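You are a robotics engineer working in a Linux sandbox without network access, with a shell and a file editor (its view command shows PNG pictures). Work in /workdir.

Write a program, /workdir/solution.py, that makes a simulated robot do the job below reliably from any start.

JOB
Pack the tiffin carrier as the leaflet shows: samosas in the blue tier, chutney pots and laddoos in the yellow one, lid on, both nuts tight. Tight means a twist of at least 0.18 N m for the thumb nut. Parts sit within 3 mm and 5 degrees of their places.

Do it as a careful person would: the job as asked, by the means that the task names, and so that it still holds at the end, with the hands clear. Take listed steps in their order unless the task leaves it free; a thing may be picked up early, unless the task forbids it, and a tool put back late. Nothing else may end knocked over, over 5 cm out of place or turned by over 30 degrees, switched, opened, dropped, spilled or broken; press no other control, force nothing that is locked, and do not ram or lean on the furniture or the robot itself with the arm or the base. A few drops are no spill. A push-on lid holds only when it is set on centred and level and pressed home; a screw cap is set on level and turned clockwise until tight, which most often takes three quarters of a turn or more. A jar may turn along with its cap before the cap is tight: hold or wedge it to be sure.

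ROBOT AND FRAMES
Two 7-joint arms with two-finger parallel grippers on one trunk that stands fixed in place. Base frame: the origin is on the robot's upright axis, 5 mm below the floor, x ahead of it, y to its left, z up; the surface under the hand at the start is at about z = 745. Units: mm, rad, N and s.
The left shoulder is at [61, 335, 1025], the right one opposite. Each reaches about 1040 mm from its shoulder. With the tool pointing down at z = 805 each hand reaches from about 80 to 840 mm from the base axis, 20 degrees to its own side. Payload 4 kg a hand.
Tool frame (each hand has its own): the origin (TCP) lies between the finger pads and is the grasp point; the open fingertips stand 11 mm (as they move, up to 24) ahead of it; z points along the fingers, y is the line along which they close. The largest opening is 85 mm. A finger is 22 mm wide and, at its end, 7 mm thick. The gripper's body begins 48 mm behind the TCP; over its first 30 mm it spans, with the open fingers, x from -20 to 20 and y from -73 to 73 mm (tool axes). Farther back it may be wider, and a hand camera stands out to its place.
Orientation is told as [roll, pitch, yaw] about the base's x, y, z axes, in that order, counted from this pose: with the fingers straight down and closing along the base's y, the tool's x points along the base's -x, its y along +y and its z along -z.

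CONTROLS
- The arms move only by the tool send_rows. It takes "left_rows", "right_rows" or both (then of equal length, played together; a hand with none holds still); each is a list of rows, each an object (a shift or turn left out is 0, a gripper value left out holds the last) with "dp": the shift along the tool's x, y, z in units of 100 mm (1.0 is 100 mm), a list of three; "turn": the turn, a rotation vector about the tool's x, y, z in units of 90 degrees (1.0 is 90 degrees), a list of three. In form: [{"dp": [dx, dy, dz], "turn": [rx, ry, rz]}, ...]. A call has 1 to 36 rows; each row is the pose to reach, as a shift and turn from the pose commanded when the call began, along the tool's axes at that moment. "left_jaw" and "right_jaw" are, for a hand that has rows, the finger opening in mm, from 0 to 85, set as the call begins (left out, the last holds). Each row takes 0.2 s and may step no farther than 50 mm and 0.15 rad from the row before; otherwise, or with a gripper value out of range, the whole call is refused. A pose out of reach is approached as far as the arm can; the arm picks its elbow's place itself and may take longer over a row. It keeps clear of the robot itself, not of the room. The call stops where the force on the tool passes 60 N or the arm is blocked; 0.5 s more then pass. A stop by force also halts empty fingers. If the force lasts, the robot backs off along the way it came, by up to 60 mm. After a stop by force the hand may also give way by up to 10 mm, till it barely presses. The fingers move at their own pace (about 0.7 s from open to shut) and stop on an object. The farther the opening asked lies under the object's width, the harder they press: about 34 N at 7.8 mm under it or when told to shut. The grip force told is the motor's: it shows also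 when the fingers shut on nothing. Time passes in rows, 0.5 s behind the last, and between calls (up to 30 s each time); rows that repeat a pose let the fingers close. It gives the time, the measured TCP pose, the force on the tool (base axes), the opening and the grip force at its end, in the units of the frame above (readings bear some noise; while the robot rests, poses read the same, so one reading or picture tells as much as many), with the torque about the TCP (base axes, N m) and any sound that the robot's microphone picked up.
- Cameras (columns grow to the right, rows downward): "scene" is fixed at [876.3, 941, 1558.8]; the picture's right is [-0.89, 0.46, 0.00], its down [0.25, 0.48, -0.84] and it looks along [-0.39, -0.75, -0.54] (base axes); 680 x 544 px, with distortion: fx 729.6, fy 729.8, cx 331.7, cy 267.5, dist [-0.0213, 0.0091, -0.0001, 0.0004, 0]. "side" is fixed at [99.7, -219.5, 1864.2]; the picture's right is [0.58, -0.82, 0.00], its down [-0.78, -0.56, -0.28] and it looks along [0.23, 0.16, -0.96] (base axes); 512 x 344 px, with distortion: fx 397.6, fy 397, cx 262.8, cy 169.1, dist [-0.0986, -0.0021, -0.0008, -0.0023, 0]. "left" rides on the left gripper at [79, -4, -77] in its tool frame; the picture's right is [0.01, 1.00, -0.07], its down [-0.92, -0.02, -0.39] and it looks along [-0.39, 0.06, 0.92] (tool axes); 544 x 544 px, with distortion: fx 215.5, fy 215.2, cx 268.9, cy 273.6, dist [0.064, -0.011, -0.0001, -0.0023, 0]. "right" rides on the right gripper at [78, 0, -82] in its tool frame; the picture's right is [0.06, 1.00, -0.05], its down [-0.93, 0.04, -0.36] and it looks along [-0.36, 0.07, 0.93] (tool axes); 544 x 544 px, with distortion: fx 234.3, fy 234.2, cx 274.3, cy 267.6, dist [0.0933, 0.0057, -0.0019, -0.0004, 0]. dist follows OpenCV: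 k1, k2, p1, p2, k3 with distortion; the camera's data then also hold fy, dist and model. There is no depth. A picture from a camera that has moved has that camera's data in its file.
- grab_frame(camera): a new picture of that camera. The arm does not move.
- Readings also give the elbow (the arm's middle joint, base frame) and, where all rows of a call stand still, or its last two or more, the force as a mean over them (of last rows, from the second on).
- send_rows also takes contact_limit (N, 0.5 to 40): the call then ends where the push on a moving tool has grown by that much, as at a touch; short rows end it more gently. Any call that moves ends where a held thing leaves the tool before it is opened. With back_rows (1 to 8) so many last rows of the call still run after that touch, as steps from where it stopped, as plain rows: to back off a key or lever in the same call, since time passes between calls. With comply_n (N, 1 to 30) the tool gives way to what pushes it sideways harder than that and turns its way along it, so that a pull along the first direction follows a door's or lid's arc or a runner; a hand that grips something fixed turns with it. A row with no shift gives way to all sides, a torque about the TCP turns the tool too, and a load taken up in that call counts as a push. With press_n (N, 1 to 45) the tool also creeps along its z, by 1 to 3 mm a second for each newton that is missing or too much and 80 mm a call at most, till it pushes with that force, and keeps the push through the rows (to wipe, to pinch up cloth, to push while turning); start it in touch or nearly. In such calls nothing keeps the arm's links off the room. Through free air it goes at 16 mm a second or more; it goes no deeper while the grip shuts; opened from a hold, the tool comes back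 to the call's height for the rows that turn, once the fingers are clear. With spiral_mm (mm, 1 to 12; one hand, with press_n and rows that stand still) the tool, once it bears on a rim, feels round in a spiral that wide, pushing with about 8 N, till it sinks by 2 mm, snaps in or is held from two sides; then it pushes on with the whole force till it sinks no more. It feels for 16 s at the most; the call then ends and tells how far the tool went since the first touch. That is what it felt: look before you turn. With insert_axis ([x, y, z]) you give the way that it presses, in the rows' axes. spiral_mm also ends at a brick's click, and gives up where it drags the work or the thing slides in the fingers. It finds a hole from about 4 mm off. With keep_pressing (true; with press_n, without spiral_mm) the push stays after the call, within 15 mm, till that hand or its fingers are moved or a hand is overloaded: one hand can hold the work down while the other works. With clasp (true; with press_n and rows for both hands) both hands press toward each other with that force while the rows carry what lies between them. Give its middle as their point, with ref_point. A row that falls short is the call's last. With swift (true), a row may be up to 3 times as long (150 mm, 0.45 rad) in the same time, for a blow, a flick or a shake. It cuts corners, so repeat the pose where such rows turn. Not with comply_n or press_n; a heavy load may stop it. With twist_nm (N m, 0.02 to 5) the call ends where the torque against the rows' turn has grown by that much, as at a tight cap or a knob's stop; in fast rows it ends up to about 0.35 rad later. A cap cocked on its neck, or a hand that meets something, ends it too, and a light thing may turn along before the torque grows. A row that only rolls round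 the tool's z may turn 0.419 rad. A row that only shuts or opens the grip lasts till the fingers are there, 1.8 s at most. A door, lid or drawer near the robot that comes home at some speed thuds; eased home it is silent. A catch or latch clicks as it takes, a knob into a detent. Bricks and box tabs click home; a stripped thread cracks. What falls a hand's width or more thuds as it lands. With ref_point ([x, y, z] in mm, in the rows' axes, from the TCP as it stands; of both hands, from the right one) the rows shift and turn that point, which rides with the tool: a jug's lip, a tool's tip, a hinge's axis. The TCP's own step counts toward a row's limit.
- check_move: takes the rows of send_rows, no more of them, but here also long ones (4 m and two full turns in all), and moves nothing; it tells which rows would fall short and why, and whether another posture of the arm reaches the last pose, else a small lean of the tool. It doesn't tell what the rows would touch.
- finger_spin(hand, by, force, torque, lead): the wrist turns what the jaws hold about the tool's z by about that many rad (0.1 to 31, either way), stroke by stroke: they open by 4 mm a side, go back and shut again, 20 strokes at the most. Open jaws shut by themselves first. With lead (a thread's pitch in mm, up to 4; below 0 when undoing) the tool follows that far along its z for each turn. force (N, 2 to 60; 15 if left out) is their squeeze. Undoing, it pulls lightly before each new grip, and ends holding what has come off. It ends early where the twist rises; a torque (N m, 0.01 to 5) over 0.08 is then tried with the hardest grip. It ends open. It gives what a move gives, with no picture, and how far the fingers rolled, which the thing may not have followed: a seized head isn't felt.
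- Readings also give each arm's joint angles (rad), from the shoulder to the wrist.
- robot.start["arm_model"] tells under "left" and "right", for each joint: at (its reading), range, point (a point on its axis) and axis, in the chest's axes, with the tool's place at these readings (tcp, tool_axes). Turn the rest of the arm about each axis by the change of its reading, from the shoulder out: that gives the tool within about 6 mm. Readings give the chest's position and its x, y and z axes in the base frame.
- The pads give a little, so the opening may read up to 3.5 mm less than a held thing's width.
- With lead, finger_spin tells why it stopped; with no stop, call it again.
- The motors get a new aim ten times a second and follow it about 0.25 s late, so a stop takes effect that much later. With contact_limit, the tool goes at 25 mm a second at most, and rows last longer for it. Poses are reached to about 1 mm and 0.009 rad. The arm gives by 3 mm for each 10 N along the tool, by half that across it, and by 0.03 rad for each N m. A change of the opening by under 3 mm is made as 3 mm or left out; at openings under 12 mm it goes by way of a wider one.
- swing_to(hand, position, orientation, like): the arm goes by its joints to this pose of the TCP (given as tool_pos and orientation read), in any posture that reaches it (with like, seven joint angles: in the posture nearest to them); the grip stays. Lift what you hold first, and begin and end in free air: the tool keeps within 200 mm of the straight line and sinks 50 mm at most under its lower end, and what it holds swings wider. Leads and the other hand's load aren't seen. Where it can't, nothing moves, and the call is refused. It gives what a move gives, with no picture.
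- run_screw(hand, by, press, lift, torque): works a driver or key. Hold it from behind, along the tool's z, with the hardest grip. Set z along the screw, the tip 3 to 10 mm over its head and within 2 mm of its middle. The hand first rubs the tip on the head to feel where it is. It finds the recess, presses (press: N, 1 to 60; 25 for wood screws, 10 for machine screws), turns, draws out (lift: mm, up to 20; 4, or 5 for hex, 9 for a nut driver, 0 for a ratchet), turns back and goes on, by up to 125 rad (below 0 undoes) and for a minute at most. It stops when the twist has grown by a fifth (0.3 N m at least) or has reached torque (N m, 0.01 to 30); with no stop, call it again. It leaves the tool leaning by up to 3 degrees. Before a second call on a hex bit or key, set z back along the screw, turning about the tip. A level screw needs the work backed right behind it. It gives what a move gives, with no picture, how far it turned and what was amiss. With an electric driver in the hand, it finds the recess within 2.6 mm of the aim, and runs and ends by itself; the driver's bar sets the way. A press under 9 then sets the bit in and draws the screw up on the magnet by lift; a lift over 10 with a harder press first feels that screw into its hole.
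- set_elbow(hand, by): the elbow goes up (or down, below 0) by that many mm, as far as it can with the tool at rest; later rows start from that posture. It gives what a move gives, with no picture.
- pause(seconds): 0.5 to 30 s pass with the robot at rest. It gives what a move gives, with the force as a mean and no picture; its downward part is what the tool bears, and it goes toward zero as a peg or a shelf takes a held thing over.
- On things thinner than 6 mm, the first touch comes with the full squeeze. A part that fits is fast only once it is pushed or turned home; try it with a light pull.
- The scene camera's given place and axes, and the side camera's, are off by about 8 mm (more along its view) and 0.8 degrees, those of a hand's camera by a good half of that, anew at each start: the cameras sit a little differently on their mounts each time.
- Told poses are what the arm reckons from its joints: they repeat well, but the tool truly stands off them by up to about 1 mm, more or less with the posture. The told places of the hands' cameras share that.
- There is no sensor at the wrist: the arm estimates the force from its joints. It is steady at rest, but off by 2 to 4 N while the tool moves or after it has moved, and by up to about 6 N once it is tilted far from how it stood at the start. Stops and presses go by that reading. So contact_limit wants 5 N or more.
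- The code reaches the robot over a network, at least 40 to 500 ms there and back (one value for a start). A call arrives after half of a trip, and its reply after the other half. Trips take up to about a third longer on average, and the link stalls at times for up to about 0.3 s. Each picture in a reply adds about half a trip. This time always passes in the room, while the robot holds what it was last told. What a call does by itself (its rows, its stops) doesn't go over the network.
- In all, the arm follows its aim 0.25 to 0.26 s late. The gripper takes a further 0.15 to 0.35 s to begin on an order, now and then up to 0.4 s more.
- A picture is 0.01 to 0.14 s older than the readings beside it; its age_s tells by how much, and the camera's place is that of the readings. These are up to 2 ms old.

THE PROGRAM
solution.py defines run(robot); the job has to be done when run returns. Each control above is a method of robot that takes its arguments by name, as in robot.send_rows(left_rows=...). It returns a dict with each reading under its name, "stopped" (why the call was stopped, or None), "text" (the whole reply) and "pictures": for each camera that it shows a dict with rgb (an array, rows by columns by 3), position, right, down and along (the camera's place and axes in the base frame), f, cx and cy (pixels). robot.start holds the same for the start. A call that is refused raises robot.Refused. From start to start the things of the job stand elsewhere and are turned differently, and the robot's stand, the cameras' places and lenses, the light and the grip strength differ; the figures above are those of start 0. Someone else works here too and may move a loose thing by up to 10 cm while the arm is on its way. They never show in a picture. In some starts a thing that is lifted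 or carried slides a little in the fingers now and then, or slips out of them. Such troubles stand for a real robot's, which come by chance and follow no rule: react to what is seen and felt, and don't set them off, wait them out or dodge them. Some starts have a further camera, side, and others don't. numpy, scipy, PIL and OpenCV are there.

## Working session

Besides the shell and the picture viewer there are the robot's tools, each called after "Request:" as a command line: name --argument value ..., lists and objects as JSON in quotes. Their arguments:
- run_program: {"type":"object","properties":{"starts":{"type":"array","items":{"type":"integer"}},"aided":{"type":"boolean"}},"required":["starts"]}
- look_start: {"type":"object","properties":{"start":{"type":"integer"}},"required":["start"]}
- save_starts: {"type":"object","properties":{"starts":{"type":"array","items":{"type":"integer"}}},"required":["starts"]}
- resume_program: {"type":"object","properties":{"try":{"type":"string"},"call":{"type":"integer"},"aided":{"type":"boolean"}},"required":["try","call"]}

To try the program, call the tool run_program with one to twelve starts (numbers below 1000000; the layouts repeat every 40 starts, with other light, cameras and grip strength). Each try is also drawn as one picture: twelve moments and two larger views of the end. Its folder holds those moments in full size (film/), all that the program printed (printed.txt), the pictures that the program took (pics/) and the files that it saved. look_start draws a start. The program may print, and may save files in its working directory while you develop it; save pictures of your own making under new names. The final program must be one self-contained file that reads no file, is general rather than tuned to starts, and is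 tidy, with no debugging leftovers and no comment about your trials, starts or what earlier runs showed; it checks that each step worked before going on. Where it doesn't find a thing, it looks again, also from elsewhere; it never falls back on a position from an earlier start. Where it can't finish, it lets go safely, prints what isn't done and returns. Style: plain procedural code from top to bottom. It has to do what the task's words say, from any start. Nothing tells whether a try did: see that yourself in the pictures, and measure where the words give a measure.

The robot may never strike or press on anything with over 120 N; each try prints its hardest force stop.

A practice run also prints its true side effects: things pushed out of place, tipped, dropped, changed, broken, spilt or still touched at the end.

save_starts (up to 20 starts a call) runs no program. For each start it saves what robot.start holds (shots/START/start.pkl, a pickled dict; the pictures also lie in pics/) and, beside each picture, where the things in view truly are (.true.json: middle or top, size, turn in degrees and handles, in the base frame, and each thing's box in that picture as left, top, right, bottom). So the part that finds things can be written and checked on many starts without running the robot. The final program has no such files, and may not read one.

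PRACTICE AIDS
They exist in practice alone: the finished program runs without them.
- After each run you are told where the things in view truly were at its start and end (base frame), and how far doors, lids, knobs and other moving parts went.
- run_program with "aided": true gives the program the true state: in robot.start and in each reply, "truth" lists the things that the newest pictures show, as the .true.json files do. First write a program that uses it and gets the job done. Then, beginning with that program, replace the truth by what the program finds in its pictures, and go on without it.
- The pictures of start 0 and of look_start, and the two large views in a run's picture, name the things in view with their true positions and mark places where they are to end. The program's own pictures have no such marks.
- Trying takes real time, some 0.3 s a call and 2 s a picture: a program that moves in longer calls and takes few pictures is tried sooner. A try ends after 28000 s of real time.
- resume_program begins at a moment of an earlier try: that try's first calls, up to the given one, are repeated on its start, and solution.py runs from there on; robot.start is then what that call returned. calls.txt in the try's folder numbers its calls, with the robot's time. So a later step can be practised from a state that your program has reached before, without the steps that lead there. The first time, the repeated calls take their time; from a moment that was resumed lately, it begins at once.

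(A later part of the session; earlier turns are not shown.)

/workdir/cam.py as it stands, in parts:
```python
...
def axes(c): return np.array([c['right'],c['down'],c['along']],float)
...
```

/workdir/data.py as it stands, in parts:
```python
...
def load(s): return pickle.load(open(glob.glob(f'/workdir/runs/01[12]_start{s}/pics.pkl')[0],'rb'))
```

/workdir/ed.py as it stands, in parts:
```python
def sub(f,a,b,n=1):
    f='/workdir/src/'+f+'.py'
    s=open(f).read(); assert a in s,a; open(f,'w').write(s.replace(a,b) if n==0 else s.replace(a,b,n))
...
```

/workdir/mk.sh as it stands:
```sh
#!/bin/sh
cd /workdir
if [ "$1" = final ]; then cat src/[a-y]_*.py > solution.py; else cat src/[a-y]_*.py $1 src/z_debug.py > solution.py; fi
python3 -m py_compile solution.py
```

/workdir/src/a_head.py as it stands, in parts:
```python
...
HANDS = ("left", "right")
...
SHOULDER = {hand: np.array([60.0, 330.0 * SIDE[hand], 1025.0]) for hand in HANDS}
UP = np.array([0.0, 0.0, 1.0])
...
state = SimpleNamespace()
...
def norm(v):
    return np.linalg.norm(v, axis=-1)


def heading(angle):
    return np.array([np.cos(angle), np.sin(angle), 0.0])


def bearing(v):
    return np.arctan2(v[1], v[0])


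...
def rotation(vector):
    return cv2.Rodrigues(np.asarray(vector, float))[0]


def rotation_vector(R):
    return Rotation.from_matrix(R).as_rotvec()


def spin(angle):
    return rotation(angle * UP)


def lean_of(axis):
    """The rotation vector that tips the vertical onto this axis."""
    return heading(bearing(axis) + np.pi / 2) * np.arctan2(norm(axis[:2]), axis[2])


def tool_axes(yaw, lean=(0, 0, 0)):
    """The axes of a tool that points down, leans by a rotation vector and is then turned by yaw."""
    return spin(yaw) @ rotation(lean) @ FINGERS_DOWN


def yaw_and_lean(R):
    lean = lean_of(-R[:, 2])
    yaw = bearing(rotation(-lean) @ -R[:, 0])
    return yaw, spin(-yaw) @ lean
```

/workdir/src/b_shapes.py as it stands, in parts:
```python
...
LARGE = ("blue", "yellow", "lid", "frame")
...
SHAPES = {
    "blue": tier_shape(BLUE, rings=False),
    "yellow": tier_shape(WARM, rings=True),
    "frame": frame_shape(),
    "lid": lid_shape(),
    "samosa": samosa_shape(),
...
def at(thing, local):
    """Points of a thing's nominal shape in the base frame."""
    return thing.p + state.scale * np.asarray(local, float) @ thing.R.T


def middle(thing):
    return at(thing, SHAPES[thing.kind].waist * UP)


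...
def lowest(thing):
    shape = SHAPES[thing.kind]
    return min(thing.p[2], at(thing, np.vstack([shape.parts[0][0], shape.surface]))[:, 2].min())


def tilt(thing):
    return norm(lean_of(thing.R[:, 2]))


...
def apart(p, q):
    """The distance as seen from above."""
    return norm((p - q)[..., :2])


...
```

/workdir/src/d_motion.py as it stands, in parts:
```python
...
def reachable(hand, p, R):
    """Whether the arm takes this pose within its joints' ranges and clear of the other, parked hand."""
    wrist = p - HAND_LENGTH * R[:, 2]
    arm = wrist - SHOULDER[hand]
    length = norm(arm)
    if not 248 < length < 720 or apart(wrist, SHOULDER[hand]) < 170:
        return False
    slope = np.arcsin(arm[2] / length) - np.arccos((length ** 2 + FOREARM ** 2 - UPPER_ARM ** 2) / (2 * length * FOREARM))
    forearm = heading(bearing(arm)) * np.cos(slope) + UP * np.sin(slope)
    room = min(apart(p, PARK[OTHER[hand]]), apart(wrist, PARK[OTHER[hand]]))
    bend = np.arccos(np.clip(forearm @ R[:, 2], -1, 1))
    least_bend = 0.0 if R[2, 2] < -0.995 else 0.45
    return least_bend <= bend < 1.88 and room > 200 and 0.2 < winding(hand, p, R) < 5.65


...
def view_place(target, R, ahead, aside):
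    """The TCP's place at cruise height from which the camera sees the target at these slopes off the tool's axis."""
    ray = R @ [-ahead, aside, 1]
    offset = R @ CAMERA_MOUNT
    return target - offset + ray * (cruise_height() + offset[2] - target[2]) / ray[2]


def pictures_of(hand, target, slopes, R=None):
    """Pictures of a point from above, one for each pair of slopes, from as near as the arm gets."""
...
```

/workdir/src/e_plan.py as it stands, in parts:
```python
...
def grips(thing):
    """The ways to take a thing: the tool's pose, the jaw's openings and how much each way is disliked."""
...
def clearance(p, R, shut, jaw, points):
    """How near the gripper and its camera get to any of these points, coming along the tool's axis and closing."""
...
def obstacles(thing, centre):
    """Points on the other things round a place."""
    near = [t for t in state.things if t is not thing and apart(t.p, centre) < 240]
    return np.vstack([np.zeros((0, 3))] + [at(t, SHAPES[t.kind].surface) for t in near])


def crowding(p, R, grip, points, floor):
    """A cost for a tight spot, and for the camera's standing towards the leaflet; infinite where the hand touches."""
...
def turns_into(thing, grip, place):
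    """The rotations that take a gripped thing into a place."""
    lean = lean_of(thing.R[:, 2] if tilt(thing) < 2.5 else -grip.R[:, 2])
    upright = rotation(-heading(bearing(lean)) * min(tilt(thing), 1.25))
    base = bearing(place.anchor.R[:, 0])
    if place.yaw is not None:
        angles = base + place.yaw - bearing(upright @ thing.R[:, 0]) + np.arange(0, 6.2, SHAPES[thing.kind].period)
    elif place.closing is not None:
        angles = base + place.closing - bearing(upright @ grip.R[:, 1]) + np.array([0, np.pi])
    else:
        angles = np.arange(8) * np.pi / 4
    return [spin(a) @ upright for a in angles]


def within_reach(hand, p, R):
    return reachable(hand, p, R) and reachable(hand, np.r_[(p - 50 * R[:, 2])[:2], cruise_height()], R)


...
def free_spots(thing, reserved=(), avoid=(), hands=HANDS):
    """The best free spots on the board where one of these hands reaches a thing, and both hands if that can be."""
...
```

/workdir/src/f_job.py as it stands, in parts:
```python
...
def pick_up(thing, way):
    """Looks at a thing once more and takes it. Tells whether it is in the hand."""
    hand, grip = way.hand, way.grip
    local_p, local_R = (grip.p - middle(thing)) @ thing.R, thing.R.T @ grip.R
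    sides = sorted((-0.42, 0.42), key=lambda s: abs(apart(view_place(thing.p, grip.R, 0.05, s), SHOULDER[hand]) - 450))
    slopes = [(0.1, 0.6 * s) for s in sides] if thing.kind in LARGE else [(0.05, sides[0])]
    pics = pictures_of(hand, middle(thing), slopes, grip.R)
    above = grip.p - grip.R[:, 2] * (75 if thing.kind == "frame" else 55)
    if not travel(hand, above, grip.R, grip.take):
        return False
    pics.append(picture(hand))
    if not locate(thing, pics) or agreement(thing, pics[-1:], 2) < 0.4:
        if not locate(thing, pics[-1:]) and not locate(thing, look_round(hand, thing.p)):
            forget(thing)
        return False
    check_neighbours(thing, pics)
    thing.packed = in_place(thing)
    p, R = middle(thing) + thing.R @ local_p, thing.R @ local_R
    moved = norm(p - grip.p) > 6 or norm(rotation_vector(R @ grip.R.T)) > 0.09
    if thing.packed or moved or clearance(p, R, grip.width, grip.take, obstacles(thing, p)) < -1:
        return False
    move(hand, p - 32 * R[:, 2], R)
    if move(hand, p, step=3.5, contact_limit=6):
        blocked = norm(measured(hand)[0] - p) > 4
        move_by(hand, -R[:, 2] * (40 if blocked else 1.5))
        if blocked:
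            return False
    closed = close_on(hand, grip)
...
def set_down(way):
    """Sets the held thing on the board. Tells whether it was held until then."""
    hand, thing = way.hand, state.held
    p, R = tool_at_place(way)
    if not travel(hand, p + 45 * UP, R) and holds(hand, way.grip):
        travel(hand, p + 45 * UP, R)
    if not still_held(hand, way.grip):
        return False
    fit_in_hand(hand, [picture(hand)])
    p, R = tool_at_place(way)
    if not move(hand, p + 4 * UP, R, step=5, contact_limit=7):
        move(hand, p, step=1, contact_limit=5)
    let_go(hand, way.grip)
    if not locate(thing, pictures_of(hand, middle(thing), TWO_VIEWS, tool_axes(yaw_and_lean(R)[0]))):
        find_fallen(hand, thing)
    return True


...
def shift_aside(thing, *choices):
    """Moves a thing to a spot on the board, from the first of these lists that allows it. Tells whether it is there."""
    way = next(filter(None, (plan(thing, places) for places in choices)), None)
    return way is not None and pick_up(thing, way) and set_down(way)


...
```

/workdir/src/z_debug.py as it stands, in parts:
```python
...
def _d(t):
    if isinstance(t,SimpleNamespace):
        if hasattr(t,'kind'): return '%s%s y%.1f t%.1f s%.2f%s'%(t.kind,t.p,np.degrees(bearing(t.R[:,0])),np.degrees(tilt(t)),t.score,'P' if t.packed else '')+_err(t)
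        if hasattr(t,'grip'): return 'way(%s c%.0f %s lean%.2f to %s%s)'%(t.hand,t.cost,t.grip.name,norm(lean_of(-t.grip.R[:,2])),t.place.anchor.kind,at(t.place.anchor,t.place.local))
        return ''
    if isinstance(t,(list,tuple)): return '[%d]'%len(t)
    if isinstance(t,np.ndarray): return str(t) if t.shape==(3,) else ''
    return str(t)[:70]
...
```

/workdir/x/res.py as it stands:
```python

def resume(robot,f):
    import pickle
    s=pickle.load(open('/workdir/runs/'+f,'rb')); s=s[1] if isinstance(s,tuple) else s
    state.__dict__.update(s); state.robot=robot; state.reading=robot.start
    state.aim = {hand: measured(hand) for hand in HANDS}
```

```bash
cd /workdir && cat src/c_vision.py
```

```text
# ---------------------------------------------------------------- pictures

def make_picture(hand, data, tool, opening):
    """A white-balanced picture with its camera and a mask of what the gripper leaves free."""
    image = data["rgb"].astype(np.float32)
    if hand not in state.white:
        pixels = image[:300:4, ::4].reshape(-1, 3) + 1
        state.white[hand] = np.median(pixels / pixels.mean(1, keepdims=True), 0)
    pic = SimpleNamespace(hand=hand, data=data, image=cv2.GaussianBlur(image / state.white[hand], (0, 0), 0.7),
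                          free=np.ones(image.shape[:2], np.uint8), tcp=tool[0],
                          arm=spin(bearing(tool[0] - SHOULDER[hand])))
    mount_camera(pic)
    p, R = tool
    tip, half = fingertip(opening), opening / 2
    for side in (-1, 1):
        finger = np.vstack([box((-12, 12), (half - 0.5, half + 9), (tip + 2,)),
                            box((-14, 14), (half - 0.5, half + 17), (tip - 40,))])
        link = np.vstack([box((-16, 16), (half + 8, half + 32), (tip - 34,)), box((-20, 20), (5, 85), (-55,))])
        for piece in (finger, link):
            blank_out(pic, p + (piece * [1, side, 1]) @ R.T)
    pic.free[int(project(pic, p + R @ [0, 0, -28])[1]):] = 0
    pic.free[:4] = pic.free[:, :4] = pic.free[:, -4:] = 0
    return pic


def mount_camera(pic):
    """Sets the camera's place: the told one, corrected for the errors of its mount and of the arm."""
    mount_shift, mount_turn, arm_shift, arm_turn = state.correction[pic.hand]
    told = np.array([pic.data["right"], pic.data["down"], pic.data["along"]], float)
    sag = rotation(pic.arm @ arm_turn)
    pic.position = pic.tcp + arm_shift + sag @ (pic.data["position"] + mount_shift @ told - pic.tcp)
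    pic.axes = rotation(mount_turn).T @ told @ sag.T


def project(pic, points):
    q = (points - pic.position) @ pic.axes.T
    depth = np.maximum(q[..., 2], 0.4 * norm(q[..., :2]) + 1e-6)
    x, y = q[..., 0] / depth, q[..., 1] / depth
    k1, k2, p1, p2, k3 = pic.data["dist"]
    r = x * x + y * y
    gain = 1 + np.polyval([k3, k2, k1, 0], np.minimum(r, 3.0))
    u = x * gain + 2 * p1 * x * y + p2 * (r + 2 * x * x)
    v = y * gain + p1 * (r + 2 * y * y) + 2 * p2 * x * y
    return np.stack([pic.data["f"] * u + pic.data["cx"], pic.data["fy"] * v + pic.data["cy"]], -1)


def blank_out(pic, points):
    cv2.fillConvexPoly(pic.free, cv2.convexHull(project(pic, points).round().astype(np.int32)), 0)


def sample(image, pixels, interpolation):
    pixels = pixels.astype(np.float32)
    return cv2.remap(image, pixels[..., 0], pixels[..., 1], interpolation)


def in_view(pic, points):
    rays = points - pic.position
    free = sample(pic.free, np.array(project(pic, points), ndmin=3), cv2.INTER_NEAREST).reshape(points.shape[:-1])
    return (free > 0) & (rays @ pic.axes[2] > 0.55 * norm(rays))


def hidden_by(cover, pic, points):
    """Which points a tier's wall or the lid hides from the camera."""
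    height = SHAPES[cover.kind].height
    q = (points - cover.p) @ cover.R / state.scale
    ray = (pic.position - points) @ cover.R
    ray = ray[:, :2] / np.maximum(ray[:, 2:], 1)
    low, high = np.maximum(-q[:, 2], 0), height - q[:, 2]
    nearest = np.clip(-(q[:, :2] * ray).sum(1) / ((ray * ray).sum(1) + 1e-9), low, high)
    behind = norm(q[:, :2] + ray * nearest[:, None]) < TIER_RADIUS - 1
    if cover.kind in TIERS:
        inside = (norm(q[:, :2]) < TIER_INSIDE + 1) & (q[:, 2] > 0)
        behind = np.where(inside, norm(q[:, :2] + ray * high[:, None]) > TIER_INSIDE - 1, behind)
    return behind & (high > 0.5)


# ---------------------------------------------------------------- fitting shapes to edges

def outline(thing, pic):
    """The visible points of a thing's outlines, their outward normals in the picture and their parts."""
    points, normals, parts = [], [], []
    for number, (local, _) in enumerate(parts_of(thing)):
        corners = at(thing, local)
        pixels = project(pic, corners)
        i = cv2.convexHull(pixels.astype(np.float32), returnPoints=False)[:, 0]
        j = np.roll(i, -1)
        sides = pixels[j] - pixels[i]
        lengths = norm(sides) + 1e-9
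        ends = np.cumsum(lengths)
        count = int(np.clip(ends[-1] / 3, 6 if number else 20, 60 if number else 120))
        along = (np.arange(count) + 0.5) * ends[-1] / count
        k = np.searchsorted(ends, along)
        share = ((ends[k] - along) / lengths[k])[:, None]
        points.append(corners[i[k]] * share + corners[j[k]] * (1 - share))
        normals.append(sides[k, ::-1] * [1, -1] / lengths[k, None])
        parts.append(np.full(count, number))
    points, normals, parts = np.vstack(points), np.vstack(normals), np.concatenate(parts)
    seen = in_view(pic, points)
    for cover in [thing] + [t for t in state.things if t.kind != thing.kind and t is not state.held]:
        if cover.kind in TIERS + ("lid",) and apart(cover.p, thing.p) < 250:
            seen &= ~hidden_by(cover, pic, points)
    return points[seen], normals[seen], parts[seen]


def find_edges(thing, pic, reach):
    """Looks across the outlines for edges. Gives points, normals, parts, offsets in px and which were found."""
    points, normals, parts = outline(thing, pic)
    if not len(points):
        return points, normals, parts, np.zeros(0), np.zeros(0, bool)
    steps = np.arange(-np.ceil(2 * reach) - 2, np.ceil(2 * reach) + 3) / 2
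    profile = sample(pic.image, project(pic, points)[:, None] + steps[:, None] * normals[:, None], cv2.INTER_CUBIC)
    change = profile[:, :-2] - profile[:, 2:]
    strength = norm(change)
    on_its_own_colour = thing.kind in ("samosa", "laddoo", "nut") and any(
        t.kind == "yellow" and apart(t.p, thing.p) < TIER_RADIUS for t in state.things)
    for number, (_, colour) in enumerate(parts_of(thing)):
        if colour is not None and not on_its_own_colour:
            strength[parts == number] = change[parts == number] @ colour
    rows = np.arange(len(points))
    peaks = (strength[:, 1:-1] >= strength[:, :-2]) & (strength[:, 1:-1] >= strength[:, 2:])
    k = np.argmax(strength[:, 1:-1] * peaks * (1 - 0.4 * (steps[2:-2] / steps[-3]) ** 2), 1)
    before, peak, after = strength[rows, k], strength[rows, k + 1], strength[rows, k + 2]
    found = peaks[rows, k] & (peak > 4.5)
    offsets = steps[k + 2] + found * 0.25 * (before - after) / np.minimum(before - 2 * peak + after, -1e-6)
    return points, normals, parts, offsets, found


def pixels_per_mm(pic, point):
    return pic.data["f"] / max((point - pic.position) @ pic.axes[2], 40)


def shows(pic, thing, share=0.25):
    """Whether a picture has at least this share of a thing's body in view."""
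    return in_view(pic, at(thing, SHAPES[thing.kind].parts[0][0])).mean() > share


def edge_equations(thing, pic, reach):
    """The edges' offsets, and how they change with the thing's pose, the scale and the camera's corrections."""
    reach = max(1.5, reach * pixels_per_mm(pic, thing.p))
    points, normals, _, offsets, found = find_edges(thing, pic, reach)
    points, normals = points[found], normals[found]
    slope = ((project(pic, points + 0.1 * np.eye(3)[:, None]) - project(pic, points)) * normals).sum(2).T / 0.1
    jacobian = np.c_[slope, np.cross(points - middle(thing), slope), (slope * (points - thing.p)).sum(1),
                     -slope @ pic.axes.T, -np.cross(points - pic.position, slope) @ pic.axes.T,
                     -slope, -np.cross(points - pic.tcp, slope) @ pic.arm]
    return jacobian, offsets[found], max(0.4, reach / 4)


def shows_its_turn(thing):
    """Whether a thing looks different when it is turned about the vertical."""
    return SHAPES[thing.kind].period > 0 or (thing.kind != "laddoo" and abs(thing.R[2, 2]) < 0.3)


def fit(things, pics, reaches, shift=(20, 20, 5), tipping=1e-4, turning=0.5, calibrate=False):
    """Moves the things onto their edges, searched for within each of the reaches (mm) in turn.

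    shift, tipping and turning say how far the given poses may be off. With calibrate, the parts'
    scale and the cameras' corrections are adjusted too.
    """
    n = 6 * len(things)
    shared = np.r_[0.03, np.tile([4, 4, 8, 0.01, 0.01, 0.01, 0.8, 0.8, 0.8, 0.003, 0.003, 1e-5], 2)]
    own = [[*shift, tipping, tipping, turning if shows_its_turn(t) else 1e-4] for t in things]
    spread = np.r_[np.ravel(own), shared * (1 if calibrate else 1e-6)]
    total = np.zeros(len(spread))
    pairs = [(np.r_[6 * i:6 * i + 6, n, n + 1 + 12 * HANDS.index(pic.hand) + np.arange(12)], t, pic)
             for i, t in enumerate(things) for pic in pics if shows(pic, t)]
    for reach in reaches:
        blocks = [(columns, *edge_equations(t, pic, reach)) for columns, t, pic in pairs]
        step = np.zeros(len(spread))
        for softening in (3, 2, 1.4, 1, 1):
            lhs, rhs = np.diag(spread ** -2.0), -total / spread ** 2
            for columns, jacobian, offsets, width in blocks:
                weighted = jacobian.T / (1 + ((offsets - jacobian @ step[columns]) / (width * softening)) ** 2)
                weighted /= (2 * width) ** 2
                lhs[np.ix_(columns, columns)] += weighted @ jacobian
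                rhs[columns] += weighted @ offsets
            step = spread * np.linalg.solve(lhs * np.outer(spread, spread), rhs * spread)
        total += step
        for thing, change in zip(things, step[:n].reshape(-1, 6)):
            centre = middle(thing) + change[:3]
            thing.R = rotation(change[3:]) @ thing.R
            thing.p = thing.p + centre - middle(thing)
        if calibrate:
            state.scale *= 1 + step[n]
            for hand, change in zip(HANDS, step[n + 1:].reshape(2, 4, 3)):
                state.correction[hand] += change
            for pic in pics:
                mount_camera(pic)


def agreement(thing, pics, slack=0.7, details=True, in_sight=0.25):
    """The share of a thing's visible outlines that lie on edges; its body and its details count alike."""
    hits, counts = np.zeros(2), np.zeros(2)
    for pic in pics:
        if shows(pic, thing, in_sight):
            width = max(0.8, slack * pixels_per_mm(pic, thing.p))
            _, _, parts, offsets, found = find_edges(thing, pic, 2 * width)
            detail = parts > 0
            hits += np.bincount(detail, found * np.exp(-0.5 * (offsets / width) ** 2), 2)
            counts += np.bincount(detail, minlength=2)
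    return (hits / np.maximum(counts, (20, 6)))[:len(SHAPES[thing.kind].parts) if details else 1].mean()


# ---------------------------------------------------------------- finding things

MAP_STEP = 2.0
WORK_MIDDLE, WORK_EXTENT = (550.0, 0.0), (420.0, 680.0)
GOOD_FIT = {"blue": 0.5, "yellow": 0.5, "frame": 0.45, "lid": 0.55, "samosa": 0.6, "pot": 0.55, "laddoo": 0.55,
            "nut": 0.55}
NUT_LIES = [np.pi * heading(0)] + [np.pi / 2 * heading(k * np.pi / 6) for k in range(12)]


def disc(radius, size):
    y, x = np.mgrid[-size:size + 1, -size:size + 1]
    return np.clip(radius - np.hypot(x, y) + 0.5, 0, 1).astype(np.float32)


def likeness(kind, pics, grid):
    """For each point of a level grid, how much it looks like the middle of such a thing."""
    colour = SHAPES[kind].parts[0][1]
    radius = SHAPES[kind].radius * state.scale / MAP_STEP
    size = int(1.3 * radius) + 6
    total, views = 0, 0
    for pic in pics:
        steepness = (pic.position[2] - grid[..., 2]) / norm(pic.position - grid)
        seen = cv2.erode(in_view(pic, grid).astype(np.float32), np.ones((3, 3))) * steepness ** 8
        plan = sample(pic.image, project(pic, grid), cv2.INTER_LINEAR)
        if colour is None:
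            down, across = np.gradient(plan.mean(2))
            edge = across + 1j * down
            total = total + seen * edge ** 2 / (np.abs(edge) ** 2 + 9)
        else:
            total = total + seen * np.clip(plan @ colour / (plan.max(2) + 15), 0, 0.5) * 2
        views = views + seen
    mean = total / np.maximum(views, 0.02)
    if colour is None:
        y, x = np.mgrid[-size:size + 1, -size:size + 1]
        ring = disc(radius + 1.5, size) - disc(radius - 1.5, size)
        ring = ring / ring.sum() * np.exp(2j * np.arctan2(y, x))
        return 2 * (cv2.filter2D(mean.real, -1, ring.real) + cv2.filter2D(mean.imag, -1, ring.imag))
    inner = disc(radius, size)
    ring = disc(1.3 * radius + 5, size) - disc(1.3 * radius, size)
    return cv2.filter2D(mean, -1, inner / inner.sum() - (kind not in LARGE) * ring / ring.sum())


def candidates(kind, pics, centre, extent, most):
    """The likeliest places of such things, within extent of a centre and at its height."""
    if not pics:
        return []
    xs, ys = (np.arange(-e, e, MAP_STEP) + c for c, e in zip(centre, extent))
    lift = SHAPES[kind].waist * state.scale
    grid = np.stack(np.broadcast_arrays(xs[None], ys[:, None], centre[2] + lift), -1)
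    value = likeness(kind, pics, grid).astype(np.float32)
    peaks = (value >= cv2.dilate(value, np.ones((17, 17)))) & (value > 0.18)
    return (grid[peaks] - lift * UP)[np.argsort(-value[peaks])[:most]]


def nearest_pictures(thing, pics):
    return sorted((pic for pic in pics if shows(pic, thing)), key=lambda pic: norm(pic.position - thing.p))[:6]


def fitted(guess, pics, reaches=(8, 5, 3, 2, 1.5), **play):
    """A fitted and scored copy of a guess."""
    thing = make_thing(guess.kind, guess.p, guess.R)
    fit([thing], pics, reaches, **play)
    if thing.kind == "frame":
        fit_rods(thing, pics, 20)
    thing.score = agreement(thing, pics)
    return thing


def best_of(things):
    return max(things, key=lambda t: t.score)


def refined(guess, pics):
    """The best fit near a guess. It stands level unless another lie fits clearly better; a laddoo keeps its lie."""
    kind, known = guess.kind, guess.score > 0
    pics = nearest_pictures(guess, pics)
    upside_down = kind in ("pot", "nut") and guess.R[2, 2] < 0
    level = turned(guess, -lean_of(guess.R[:, 2] * (-1 if upside_down else 1)) * (kind != "laddoo"))
    best = fitted(level, pics)
    if known and kind in SMALL:
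        best = best_of([best, fitted(level, pics, (2, 1.5, 1.5))])
    if best.score > 0.88 or (best.score < 0.15 and tilt(guess) < 0.05) or kind in ("frame", "laddoo"):
        return best
    if kind == "nut" and (known or kind in state.fallen):
        other = best_of([fitted(turned(best, lie), pics) for lie in NUT_LIES])
        best = other if other.score > best.score + 0.05 else best
    leaning = fitted(guess if tilt(guess) > 0.05 else best, pics, shift=(20, 20, 20), tipping=0.3)
    return leaning if leaning.score > best.score + 0.08 and tilt(leaning) > 0.04 else best


def fit_rods(frame, pics, play):
    """Fits the frame after a fine search over its turn, since one side of a rod looks like the other."""
    guesses = [make_thing("frame", frame.p, spin(a) @ frame.R) for a in np.linspace(-1, 1, 17) * min(play, 6) / ROD_SPAN]
    frame.R = max(guesses, key=lambda t: agreement(t, pics)).R
    fit([frame], pics, (1.5, 1, 1), shift=(play, play, play), turning=play / ROD_SPAN)


def fitted_at(kind, p, pics):
    """Fits a thing that stands near p, turned in any way."""
    period = SHAPES[kind].period
    turns = np.arange(0, period, 0.06 if kind in LARGE else 0.26) if period else [0.0]
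    guesses = [make_thing(kind, p, spin(a)) for a in turns]
    near = nearest_pictures(guesses[0], pics)[:3]
    return refined(max(guesses, key=lambda t: agreement(t, near, 2.5)), pics)


def overlaps(a, b):
    """Whether a would fill the same room as b. A small thing may lie in a large one, and any thing on what is packed."""
    if (a.kind in LARGE) != (b.kind in LARGE):
        small, large = (b, a) if a.kind in LARGE else (a, b)
        distance, height = apart(small.p, large.p), small.p[2] - large.p[2]
        in_wall = large.kind in TIERS and abs(distance - TIER_RADIUS) < 10 and height < 30
        return not small.packed and (in_wall or (distance < TIER_RADIUS and height < -2.5))
    if b.kind in LARGE and b.packed:
        return apart(a.p, b.p) < 50 and a.p[2] < at(b, SHAPES[b.kind].height * UP)[2] - 3.5
    near = apart(middle(a), middle(b)) < 0.7 * (SHAPES[a.kind].radius + SHAPES[b.kind].radius)
    return near and abs(lowest(a) - lowest(b)) < (12 if b.packed else 25)


def sightings(kind, pics, centre, extent, most, others):
    """Well-fitting things of a kind, within extent of a centre and at its height, where no others are."""
    found = []
    for p in candidates(kind, pics, centre, extent, most):
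        if not any(overlaps(make_thing(kind, p, np.eye(3)), t) for t in others):
            thing = fitted_at(kind, p, pics)
            whole = any(shows(pic, thing, 0.7) for pic in pics)
            odd = any(t.kind in TIERS and not t.packed and apart(t.p, thing.p) < TIER_RADIUS for t in others)
            if whole and thing.score > GOOD_FIT[kind] + 0.25 * odd and -16 < lowest(thing) - state.board < 130:
                found.append(thing)
    return [thing for thing in found if not any(overlaps(thing, t) for t in others)]


def credit(thing):
    """How far a sighting is believed: less so where such a thing couldn't be taken before."""
    return thing.score - 0.3 * sum(t.kind == thing.kind and apart(t.p, thing.p) < 15 for t in state.doubted)


def detect(kinds, pics, height=0.0):
    """Adds to the known things the missing ones of these kinds that the pictures show."""
    centre = np.array([*WORK_MIDDLE, state.board + height])
    found = [thing for kind in kinds if missing(kind)
             for thing in sightings(kind, pics, centre, WORK_EXTENT, 5 if kind in LARGE else 22, state.things)]
    for thing in sorted(found, key=credit, reverse=True):
        if missing(thing.kind) and not any(overlaps(thing, t) for t in state.things):
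            state.things.append(thing)


def leaning_at(kind, p, pics):
    """Fits a thing that leans steeply near p, in any way."""
    level = make_thing(kind, p, np.eye(3))
    near = nearest_pictures(level, pics)[:4]
    guesses = [turned(level, angle * heading(a)) for angle in (0.35, 0.8, 1.3) for a in np.arange(6) * np.pi / 3]
    for guess in guesses:
        fit([guess], near, (16, 10, 6, 3), shift=(30, 30, 30), tipping=0.3)
    best = max(guesses, key=lambda t: agreement(t, near, 1.5, details=False))
    guesses = [turned(best, a * best.R[:, 2]) for a in np.arange(0, SHAPES[kind].period + 0.01, 0.06)]
    return refined(max(guesses, key=lambda t: agreement(t, near, 2.5)), pics)


def detect_leaning(kind, pics):
    """Adds a missing thing that has fallen against something, if the pictures show it."""
    places = [p for height in (15, 50, 85)
              for p in candidates(kind, pics, np.array([*WORK_MIDDLE, state.board + height]), WORK_EXTENT, 2 + 2 * COUNT[kind])]
    found = [leaning_at(kind, p, pics) for p in places if not any(overlaps(make_thing(kind, p, np.eye(3)), t) for t in state.things)]
    least = GOOD_FIT[kind] + (0.15 if kind in SOFT else 0.05)
    found = [t for t in found if t.score > least and not any(overlaps(t, other) for other in state.things)]
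    if found:
        state.things.append(max(found, key=credit))


def locate(thing, pics):
    """Updates a known thing from new pictures, searching round its last place. Tells whether it was seen."""
    found = [refined(thing, pics)]
    if found[0].score < GOOD_FIT[thing.kind] + 0.05:
        carried_along = thing.packed and thing.kind in LARGE
        others = [t for t in state.things if t is not thing and t is not state.held and not (t.packed and carried_along)]
        found += sightings(thing.kind, pics, thing.p, (220, 220), 6, others)
    best = best_of(found)
    if best.score < GOOD_FIT[thing.kind]:
        return False
    thing.p, thing.R, thing.score = best.p, best.R, best.score
    return True


def missing(kind):
    return COUNT[kind] - sum(t.kind == kind for t in state.things)


# ---------------------------------------------------------------- how laddoos and pots lie

LADDOO_RESTS = np.radians([0, 43, 74, 102, 138, 170])


def off_floor(thing):
    """How high a thing's lowest point is over the nearest surface that could bear it."""
    floors = [at(t, TIER_FLOOR * UP)[2] for t in state.things if t.kind in TIERS and apart(t.p, thing.p) < TIER_INSIDE]
    return min((lowest(thing) - z for z in floors or (state.board, state.board - BOARD_THICKNESS)), key=abs)


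def outline_misfit(thing, pics):
    """How far the edges stray from a thing's outline, in mm, whatever its place and size in each picture."""
    errors = []
    for pic in pics:
        scale = pixels_per_mm(pic, thing.p)
        _, normals, _, offsets, found = find_edges(thing, pic, 3.5 * scale)
        if found.sum() > 25:
            terms = np.c_[normals[found], np.ones(found.sum())]
            errors.append(np.abs(offsets[found] - terms @ np.linalg.pinv(terms) @ offsets[found]).mean() / scale)
    return np.mean(errors or [1.0])


def find_lie(laddoo, pics):
    """Tells from its outlines on which of its faces a laddoo rests, and where its top points."""
    upright = turned(laddoo, -lean_of(laddoo.R[:, 2]))
    options = []
    for angle in LADDOO_RESTS:
        ways = np.linspace(0, 2 * np.pi, int(1 + 24 * np.sin(angle)), endpoint=False)
        best = min((turned(upright, angle * heading(a)) for a in ways), key=lambda t: outline_misfit(t, pics))
        best = min((turned(best, a * UP) for a in np.linspace(-0.15, 0.15, 11)), key=lambda t: outline_misfit(t, pics))
        fit([best], pics, (3, 2, 1.5))
        options.append(best)
    best = min(options, key=lambda t: outline_misfit(t, pics) + 0.025 * min(abs(off_floor(t)), 3))
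    laddoo.p, laddoo.R = best.p, best.R


def find_pot_lid(pot, pics):
    """Tells which end of a pot is its lid, which is of a purer green than the cup."""
    points = at(pot, lathe([(8, SHAPES["pot"].height)], sides=8))
    colours = [np.median(sample(pic.image, project(pic, points)[None], cv2.INTER_LINEAR)[0], 0)
               for pic in pics if in_view(pic, points).all()]
    if colours and all(red > 0.7 * green for red, green, _ in colours):
        other_way = refined(make_thing("pot", points.mean(0), pot.R * [1, -1, -1]), pics)
        pot.p, pot.R = other_way.p, other_way.R
```

```bash
cd /workdir && cat ed.py && python3 - <<'E'
from ed import *
sub('f_job','''    local_p, local_R = (grip.p - middle(thing)) @ thing.R, thing.R.T @ grip.R
    sides = sorted((-0.42, 0.42), key=lambda s: abs(apart(view_place(thing.p, grip.R, 0.05, s), SHOULDER[hand]) - 450))
    slopes = [(0.1, 0.6 * s) for s in sides] if thing.kind in LARGE else [(0.05, sides[0])]
    pics = pictures_of(hand, middle(thing), slopes, grip.R)
''','''    lever, axes = grip.p - middle(thing), thing.R
    view = upright(grip.R)
    sides = sorted((-0.42, 0.42), key=lambda s: abs(apart(view_place(thing.p, view, 0.05, s), SHOULDER[hand]) - 450))
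    slopes = [(0.1, 0.6 * s) for s in sides] if thing.kind in LARGE else [(0.05, sides[0])]
    pics = pictures_of(hand, middle(thing), slopes, view)
''')
sub('f_job','''    p, R = middle(thing) + thing.R @ local_p, thing.R @ local_R
    moved = norm(p - grip.p) > 6 or norm(rotation_vector(R @ grip.R.T)) > 0.09
''','''    turn = rotation_vector(thing.R @ axes.T) if SHAPES[thing.kind].period else axes @ lean_of(thing.R[:, 2] @ axes)
    p, R = middle(thing) + rotation(turn) @ lever, rotation(turn) @ grip.R
    moved = norm(p - grip.p) > 6 or norm(turn) > (0.09 if SHAPES[thing.kind].period else 0.25)
''')
sub('f_job','TWO_VIEWS, tool_axes(yaw_and_lean(R)[0]))','TWO_VIEWS, upright(R))')
sub('a_head','''    return yaw, spin(-yaw) @ lean
''','''    return yaw, spin(-yaw) @ lean


def upright(R):
    """These tool axes without their lean."""
    return tool_axes(yaw_and_lean(R)[0])
''')
sub('d_motion','''    """Whether the arm takes this pose within its joints' ranges and clear of the other, parked hand."""''','''    """Whether the arm takes this pose within its joints' ranges, clear of the trunk and of the other, parked hand."""''')
sub('d_motion','or apart(wrist, SHOULDER[hand]) < 170:','or apart(wrist, SHOULDER[hand]) < 170 or norm(wrist[:2]) < 230:')
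E
grep -n "upright" src/*.py
```

```text
def sub(f,a,b,n=1):
    f='/workdir/src/'+f+'.py'
    s=open(f).read(); assert a in s,a; open(f,'w').write(s.replace(a,b) if n==0 else s.replace(a,b,n))
def func(f,name,text):
    import re
    f='/workdir/src/'+f+'.py'; s=open(f).read()
    m=re.search(r'^def '+name+r'\(.*?(?=^\n\n\S|\Z)',s,re.S|re.M); assert m,name
    text=text.strip('\n')
    open(f,'w').write(s[:m.start()]+text+'\n'+s[m.end():] if text else s[:m.start()-2]+s[m.end():])
src/a_head.py:72:def upright(R):
src/c_vision.py:419:    upright = turned(laddoo, -lean_of(laddoo.R[:, 2]))
src/c_vision.py:423:        best = min((turned(upright, angle * heading(a)) for a in ways), key=lambda t: outline_misfit(t, pics))
src/d_motion.py:33:    """The axes of the upright tool at p with this winding."""
src/e_plan.py:104:    upright = rotation(-heading(bearing(lean)) * min(tilt(thing), 1.25))
src/e_plan.py:107:        angles = base + place.yaw - bearing(upright @ thing.R[:, 0]) + np.arange(0, 6.2, SHAPES[thing.kind].period)
src/e_plan.py:109:        angles = base + place.closing - bearing(upright @ grip.R[:, 1]) + np.array([0, np.pi])
src/e_plan.py:112:    return [spin(a) @ upright for a in angles]
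src/f_job.py:67:    view = upright(grip.R)
src/f_job.py:207:    if not locate(thing, pictures_of(hand, middle(thing), TWO_VIEWS, upright(R))):
src/f_job.py:442:    """Packs a thing, or else sets it down nearer upright or within better reach. Tells whether that worked."""
```

```bash
cd /workdir && sed -i 's/def upright(R)/def straightened(R)/' src/a_head.py && sed -i 's/upright(grip.R)/straightened(grip.R)/; s/upright(R))/straightened(R))/' src/f_job.py && python3 - <<'E'
import glob,json,numpy as np
r=[]
for f in glob.glob('shots/*/pics/*scene*.true.json'):
    d=json.load(open(f))
    d=d if isinstance(d,list) else d.get('things',d)
    for q in d:
        if any(k in q['name'] for k in ('samosa','nut','pot','laddoo','tier','lid','frame')):
            r.append((np.hypot(*q['centre'][:2]),q['name'],f.split('/')[1]))
print(sorted(r)[:6],len(r))
E
cat > x/rim.py <<'E'
exec(open('/workdir/x/res.py').read())
def do_job():
    resume(state.robot,'045_start8/dbg.pkl'); state.setbacks=0; state.held=None; state.resting={'left'}
    t=max((t for t in state.things if t.kind=='nut'),key=tilt)
    for k in range(8):
        print(_d(t), np.degrees(bearing(t.R[:,2])))
        if tilt(t)<0.08: break
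        state.setbacks=0 if shift_aside(t,free_spots(t)) else state.setbacks+1
def clear_hands(): pass
def open_steps(): return []
E
./mk.sh x/rim.py; sed -n 116,120p runs/045_start8/calls.txt | cut -c1-120
```

```text
[(np.float64(261.3235542388018), 'chutney pot', '9'), (np.float64(270.8966592632696), 'samosa', '9'), (np.float64(295.8141308321832), 'thumb nut', '12'), (np.float64(302.3673262771624), 'samosa', '9'), (np.float64(302.97854709533476), 'chutney pot', '8'), (np.float64(308.09901006007794), 'samosa', '11')] 280
116 251.3 s grab_frame
117 254.7 s send_rows
118 255.0 s grab_frame
119 260.2 s send_rows
120 261.5 s send_rows
```

Request:
resume_program --try "045_start8" --call 118 --aided true

```text
start 8: the program ran to its end; ended at 255 s after 0 calls; force stops 0; side effects: none; picture: runs/046_start8/film.png
truly, at the start (base frame, mm): tiffin frame middle [445.0, -94.0, 791.0], turned -94.0 degrees; blue tier middle [531.0, -449.0, 758.0], turned 97.0 degrees; yellow tier middle [525.0, 193.0, 758.0], turned 176.0 degrees; samosa middle [340.0, 261.0, 749.0], turned -9.0 degrees; samosa middle [303.0, -59.0, 749.0], turned -128.0 degrees; samosa middle [538.0, -273.0, 749.0], turned -109.0 degrees; samosa middle [333.0, -219.0, 749.0], turned -151.0 degrees; chutney pot middle [286.0, 100.0, 754.0], turned 66.0 degrees; laddoo middle [372.0, 203.0, 754.0], turned 174.0 degrees; chutney pot middle [307.0, 190.0, 754.0], turned 165.0 degrees; laddoo middle [570.0, -49.0, 754.0], turned -105.0 degrees; tiffin lid middle [299.0, -378.0, 758.0], turned 149.0 degrees; thumb nut middle [420.0, -233.0, 746.0], turned 106.0 degrees; thumb nut middle [557.0, -186.0, 746.0], turned -110.0 degrees; grey pastry board middle [402.0, -117.0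, 735.0], turned -93.0 degrees; tiffin carrier leaflet middle [771.0, -63.0, 869.0], turned -84.0 degrees
truly, at the end (base frame, mm): tiffin frame middle [445.0, -94.0, 791.0], turned -94.0 degrees; blue tier middle [531.0, -449.0, 758.0], turned 97.0 degrees; yellow tier middle [525.0, 193.0, 758.0], turned 176.0 degrees; samosa middle [340.0, 261.0, 749.0], turned -9.0 degrees; samosa middle [303.0, -59.0, 749.0], turned -128.0 degrees; samosa middle [538.0, -273.0, 749.0], turned -109.0 degrees; samosa middle [333.0, -219.0, 749.0], turned -151.0 degrees; chutney pot middle [286.0, 100.0, 754.0], turned 66.0 degrees; laddoo middle [372.0, 203.0, 754.0], turned 174.0 degrees; chutney pot middle [307.0, 190.0, 754.0], turned 165.0 degrees; laddoo middle [570.0, -49.0, 754.0], turned -105.0 degrees; tiffin lid middle [299.0, -378.0, 758.0], turned 149.0 degrees; thumb nut middle [305.0, -3.0, 751.0], turned 78.0 degrees; thumb nut middle [557.0, -186.0, 746.0], turned -110.0 degrees; grey pastry board middle [402.0, -117.0, 735.0], turned -93.0 degrees
nut[311.2  -4.9 755.8] y170.2 t90.0 s0.62 168.36336283335214
nut[311.2  -4.9 755.8] y170.2 t90.0 s0.62 168.36336283335214
nut[311.2  -4.9 755.8] y170.2 t90.0 s0.62 168.36336283335214
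nut[311.2  -4.9 755.8] y170.2 t90.0 s0.62 168.36336283335214
nut[311.2  -4.9 755.8] y170.2 t90.0 s0.62 168.36336283335214
nut[311.2  -4.9 755.8] y170.2 t90.0 s0.62 168.36336283335214
nut[311.2  -4.9 755.8] y170.2 t90.0 s0.62 168.36336283335214
nut[311.2  -4.9 755.8] y170.2 t90.0 s0.62 168.36336283335214
Not done: both nuts tight
cpu 1 {}
```

```bash
cd /workdir && sed -i 's/norm(wrist\[:2\]) < 230/norm(wrist[:2]) < 120/' src/d_motion.py && ./mk.sh x/rim.py
```

```text
(no output)
```

Request:
resume_program --try "045_start8" --call 118 --aided true

```text
start 8: the program ran to its end; ended at 255 s after 0 calls; force stops 0; side effects: none; picture: runs/047_start8/film.png
truly, at the start (base frame, mm): tiffin frame middle [445.0, -94.0, 791.0], turned -94.0 degrees; blue tier middle [531.0, -449.0, 758.0], turned 97.0 degrees; yellow tier middle [525.0, 193.0, 758.0], turned 176.0 degrees; samosa middle [340.0, 261.0, 749.0], turned -9.0 degrees; samosa middle [303.0, -59.0, 749.0], turned -128.0 degrees; samosa middle [538.0, -273.0, 749.0], turned -109.0 degrees; samosa middle [333.0, -219.0, 749.0], turned -151.0 degrees; chutney pot middle [286.0, 100.0, 754.0], turned 66.0 degrees; laddoo middle [372.0, 203.0, 754.0], turned 174.0 degrees; chutney pot middle [307.0, 190.0, 754.0], turned 165.0 degrees; laddoo middle [570.0, -49.0, 754.0], turned -105.0 degrees; tiffin lid middle [299.0, -378.0, 758.0], turned 149.0 degrees; thumb nut middle [420.0, -233.0, 746.0], turned 106.0 degrees; thumb nut middle [557.0, -186.0, 746.0], turned -110.0 degrees; grey pastry board middle [402.0, -117.0, 735.0], turned -93.0 degrees; tiffin carrier leaflet middle [771.0, -63.0, 869.0], turned -84.0 degrees
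truly, at the end (base frame, mm): tiffin frame middle [445.0, -94.0, 791.0], turned -94.0 degrees; blue tier middle [531.0, -449.0, 758.0], turned 97.0 degrees; yellow tier middle [525.0, 193.0, 758.0], turned 176.0 degrees; samosa middle [340.0, 261.0, 749.0], turned -9.0 degrees; samosa middle [303.0, -59.0, 749.0], turned -128.0 degrees; samosa middle [538.0, -273.0, 749.0], turned -109.0 degrees; samosa middle [333.0, -219.0, 749.0], turned -151.0 degrees; chutney pot middle [286.0, 100.0, 754.0], turned 66.0 degrees; laddoo middle [372.0, 203.0, 754.0], turned 174.0 degrees; chutney pot middle [307.0, 190.0, 754.0], turned 165.0 degrees; laddoo middle [570.0, -49.0, 754.0], turned -105.0 degrees; tiffin lid middle [299.0, -378.0, 758.0], turned 149.0 degrees; thumb nut middle [305.0, -3.0, 751.0], turned 78.0 degrees; thumb nut middle [557.0, -186.0, 746.0], turned -110.0 degrees; grey pastry board middle [402.0, -117.0, 735.0], turned -93.0 degrees
nut[311.2  -4.9 755.8] y170.2 t90.0 s0.62 168.36336283335214
nut[311.2  -4.9 755.8] y170.2 t90.0 s0.62 168.36336283335214
nut[311.2  -4.9 755.8] y170.2 t90.0 s0.62 168.36336283335214
nut[311.2  -4.9 755.8] y170.2 t90.0 s0.62 168.36336283335214
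nut[311.2  -4.9 755.8] y170.2 t90.0 s0.62 168.36336283335214
nut[311.2  -4.9 755.8] y170.2 t90.0 s0.62 168.36336283335214
nut[311.2  -4.9 755.8] y170.2 t90.0 s0.62 168.36336283335214
nut[311.2  -4.9 755.8] y170.2 t90.0 s0.62 168.36336283335214
Not done: both nuts tight
cpu 1 {}
```

```bash
cd /workdir && cat > t1.py <<'E'
import pickle,glob,numpy as np
src=''.join(open(f).read() for f in sorted(glob.glob('src/[a-y]_*.py'))); exec(src)
np.set_printoptions(precision=2,suppress=True)
s=pickle.load(open('runs/045_start8/dbg.pkl','rb'))[1]; state.__dict__.update(s); state.setbacks=0
t=max((t for t in state.things if t.kind=='nut'),key=tilt)
points,floor=obstacles(t,t.p),lowest(t)
places=free_spots(t)
for g in grips(t):
    hs=[h for h in HANDS if within_reach(h,g.p,g.R)]
    n=0;n2=0
    for h in hs:
      for pl in places:
        for turn in turns_into(t,g,pl):
            R=turn@g.R; p=at(pl.anchor, pl.local + SHAPES[t.kind].waist * UP) + turn @ (g.p - middle(t))
            if within_reach(h,p,R):
                n+=1; n2+=crowding(p,R,g,obstacles(t,p),state.board-1)<np.inf
    print(g.R[:,2],g.R[:,0],hs,'%.1f'%clearance(g.p,g.R,g.width,g.take,points),'%.0f'%norm((g.p-360*g.R[:,2])[:2]),n,n2)
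E
python3 t1.py
```

```text
[-0.77  0.16 -0.62] [ 0.61 -0.13 -0.78] ['right'] -24.3 604 0 0
[-0.67  0.14 -0.73] [ 0.72 -0.15 -0.68] ['left', 'right'] -9.6 564 0 0
[-0.55  0.11 -0.83] [ 0.81 -0.17 -0.56] ['left', 'right'] -9.6 519 8 0
[-0.43  0.09 -0.9 ] [ 0.88 -0.18 -0.43] ['left', 'right'] -9.6 469 31 0
[-0.29  0.06 -0.96] [ 0.94 -0.19 -0.3 ] ['left', 'right'] 1.1 416 37 0
[-0.15  0.03 -0.99] [ 0.97 -0.2  -0.15] ['left', 'right'] 0.6 360 36 0
[-0. -0. -1.] [ 0.98 -0.2  -0.  ] ['left', 'right'] 0.1 304 37 0
[ 0.15 -0.03 -0.99] [ 0.97 -0.2   0.15] [] 1.2 249 0 0
[ 0.29 -0.06 -0.96] [ 0.94 -0.19  0.3 ] [] 1.3 195 0 0
[ 0.43 -0.09 -0.9 ] [ 0.88 -0.18  0.43] ['right'] 2.9 145 31 0
[ 0.55 -0.11 -0.83] [ 0.81 -0.17  0.56] [] 3.3 101 0 0
[ 0.67 -0.14 -0.73] [ 0.72 -0.15  0.68] [] 3.5 69 0 0
[ 0.77 -0.16 -0.62] [ 0.61 -0.13  0.78] [] 4.4 58 0 0
[ 0.77 -0.16 -0.62] [-0.61  0.13 -0.78] [] 4.4 58 0 0
[ 0.67 -0.14 -0.73] [-0.72  0.15 -0.68] [] 3.5 69 0 0
[ 0.55 -0.11 -0.83] [-0.81  0.17 -0.56] [] 3.3 101 0 0
[ 0.43 -0.09 -0.9 ] [-0.88  0.18 -0.43] ['right'] 2.9 145 31 0
[ 0.29 -0.06 -0.96] [-0.94  0.19 -0.3 ] [] 1.3 195 0 0
[ 0.15 -0.03 -0.99] [-0.97  0.2  -0.15] [] 1.2 249 0 0
[ 0. -0. -1.] [-0.98  0.2  -0.  ] ['left', 'right'] 0.1 304 37 0
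[-0.15  0.03 -0.99] [-0.97  0.2   0.15] ['left', 'right'] 0.6 360 36 0
[-0.29  0.06 -0.96] [-0.94  0.19  0.3 ] ['left', 'right'] 1.1 416 37 0
[-0.43  0.09 -0.9 ] [-0.88  0.18  0.43] ['left', 'right'] 1.2 469 31 0
[-0.55  0.11 -0.83] [-0.81  0.17  0.56] ['left', 'right'] 1.2 519 8 0
[-0.67  0.14 -0.73] [-0.72  0.15  0.68] ['left', 'right'] -1.6 564 0 0
[-0.77  0.16 -0.62] [-0.61  0.13  0.78] ['right'] -24.3 604 0 0
```

```bash
cd /workdir && python3 - <<'E'
from ed import *
sub('e_plan','''    upright = rotation(-heading(bearing(lean)) * min(tilt(thing), 1.25))
''','''    enough = 1.0 if thing.kind == "nut" and tilt(thing) < 2.5 else 1.25
    upright = rotation(-heading(bearing(lean)) * min(tilt(thing), enough))
''')
sub('e_plan','''    """The rotations that take a gripped thing into a place."""''','''    """The rotations that take a gripped thing into a place. One that lies on its side is tipped till it falls upright."""''')
E
python3 t1.py | awk '$NF>0'; ./mk.sh x/rim.py
```

```text
[ 0.43 -0.09 -0.9 ] [ 0.88 -0.18  0.43] ['right'] 2.9 145 25 14
[ 0.43 -0.09 -0.9 ] [-0.88  0.18 -0.43] ['right'] 2.9 145 24 17
```

Request:
resume_program --try "045_start8" --call 118 --aided true

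```text
start 8: the program ran to its end; ended at 298 s after 19 calls; force stops 0; side effects: none; picture: runs/048_start8/film.png
truly, at the start (base frame, mm): tiffin frame middle [445.0, -94.0, 791.0], turned -94.0 degrees; blue tier middle [531.0, -449.0, 758.0], turned 97.0 degrees; yellow tier middle [525.0, 193.0, 758.0], turned 176.0 degrees; samosa middle [340.0, 261.0, 749.0], turned -9.0 degrees; samosa middle [303.0, -59.0, 749.0], turned -128.0 degrees; samosa middle [538.0, -273.0, 749.0], turned -109.0 degrees; samosa middle [333.0, -219.0, 749.0], turned -151.0 degrees; chutney pot middle [286.0, 100.0, 754.0], turned 66.0 degrees; laddoo middle [372.0, 203.0, 754.0], turned 174.0 degrees; chutney pot middle [307.0, 190.0, 754.0], turned 165.0 degrees; laddoo middle [570.0, -49.0, 754.0], turned -105.0 degrees; tiffin lid middle [299.0, -378.0, 758.0], turned 149.0 degrees; thumb nut middle [420.0, -233.0, 746.0], turned 106.0 degrees; thumb nut middle [557.0, -186.0, 746.0], turned -110.0 degrees; grey pastry board middle [402.0, -117.0, 735.0], turned -93.0 degrees; tiffin carrier leaflet middle [771.0, -63.0, 869.0], turned -84.0 degrees
truly, at the end (base frame, mm): tiffin frame middle [445.0, -94.0, 791.0], turned -94.0 degrees; blue tier middle [531.0, -449.0, 758.0], turned 97.0 degrees; yellow tier middle [525.0, 193.0, 758.0], turned 176.0 degrees; samosa middle [340.0, 261.0, 749.0], turned -9.0 degrees; samosa middle [303.0, -59.0, 749.0], turned -128.0 degrees; samosa middle [538.0, -273.0, 749.0], turned -109.0 degrees; samosa middle [333.0, -219.0, 749.0], turned -151.0 degrees; chutney pot middle [286.0, 100.0, 754.0], turned 66.0 degrees; laddoo middle [372.0, 203.0, 754.0], turned 174.0 degrees; chutney pot middle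 [307.0, 190.0, 754.0], turned 165.0 degrees; laddoo middle [570.0, -49.0, 754.0], turned -105.0 degrees; tiffin lid middle [299.0, -378.0, 758.0], turned 149.0 degrees; thumb nut middle [393.0, 54.0, 746.0], turned -83.0 degrees; thumb nut middle [557.0, -186.0, 746.0], turned -110.0 degrees; grey pastry board middle [402.0, -117.0, 735.0], turned -93.0 degrees
nut[311.2  -4.9 755.8] y170.2 t90.0 s0.62 168.36336283335214
nut[392.7  53.9 739.1] y-0.0 t0.0 s0.97 E[-0.3 -0.1 -0.   0.   0. ] -50.482040777819265
Not done: both nuts tight
cpu 1 {'set_down': 1}
```

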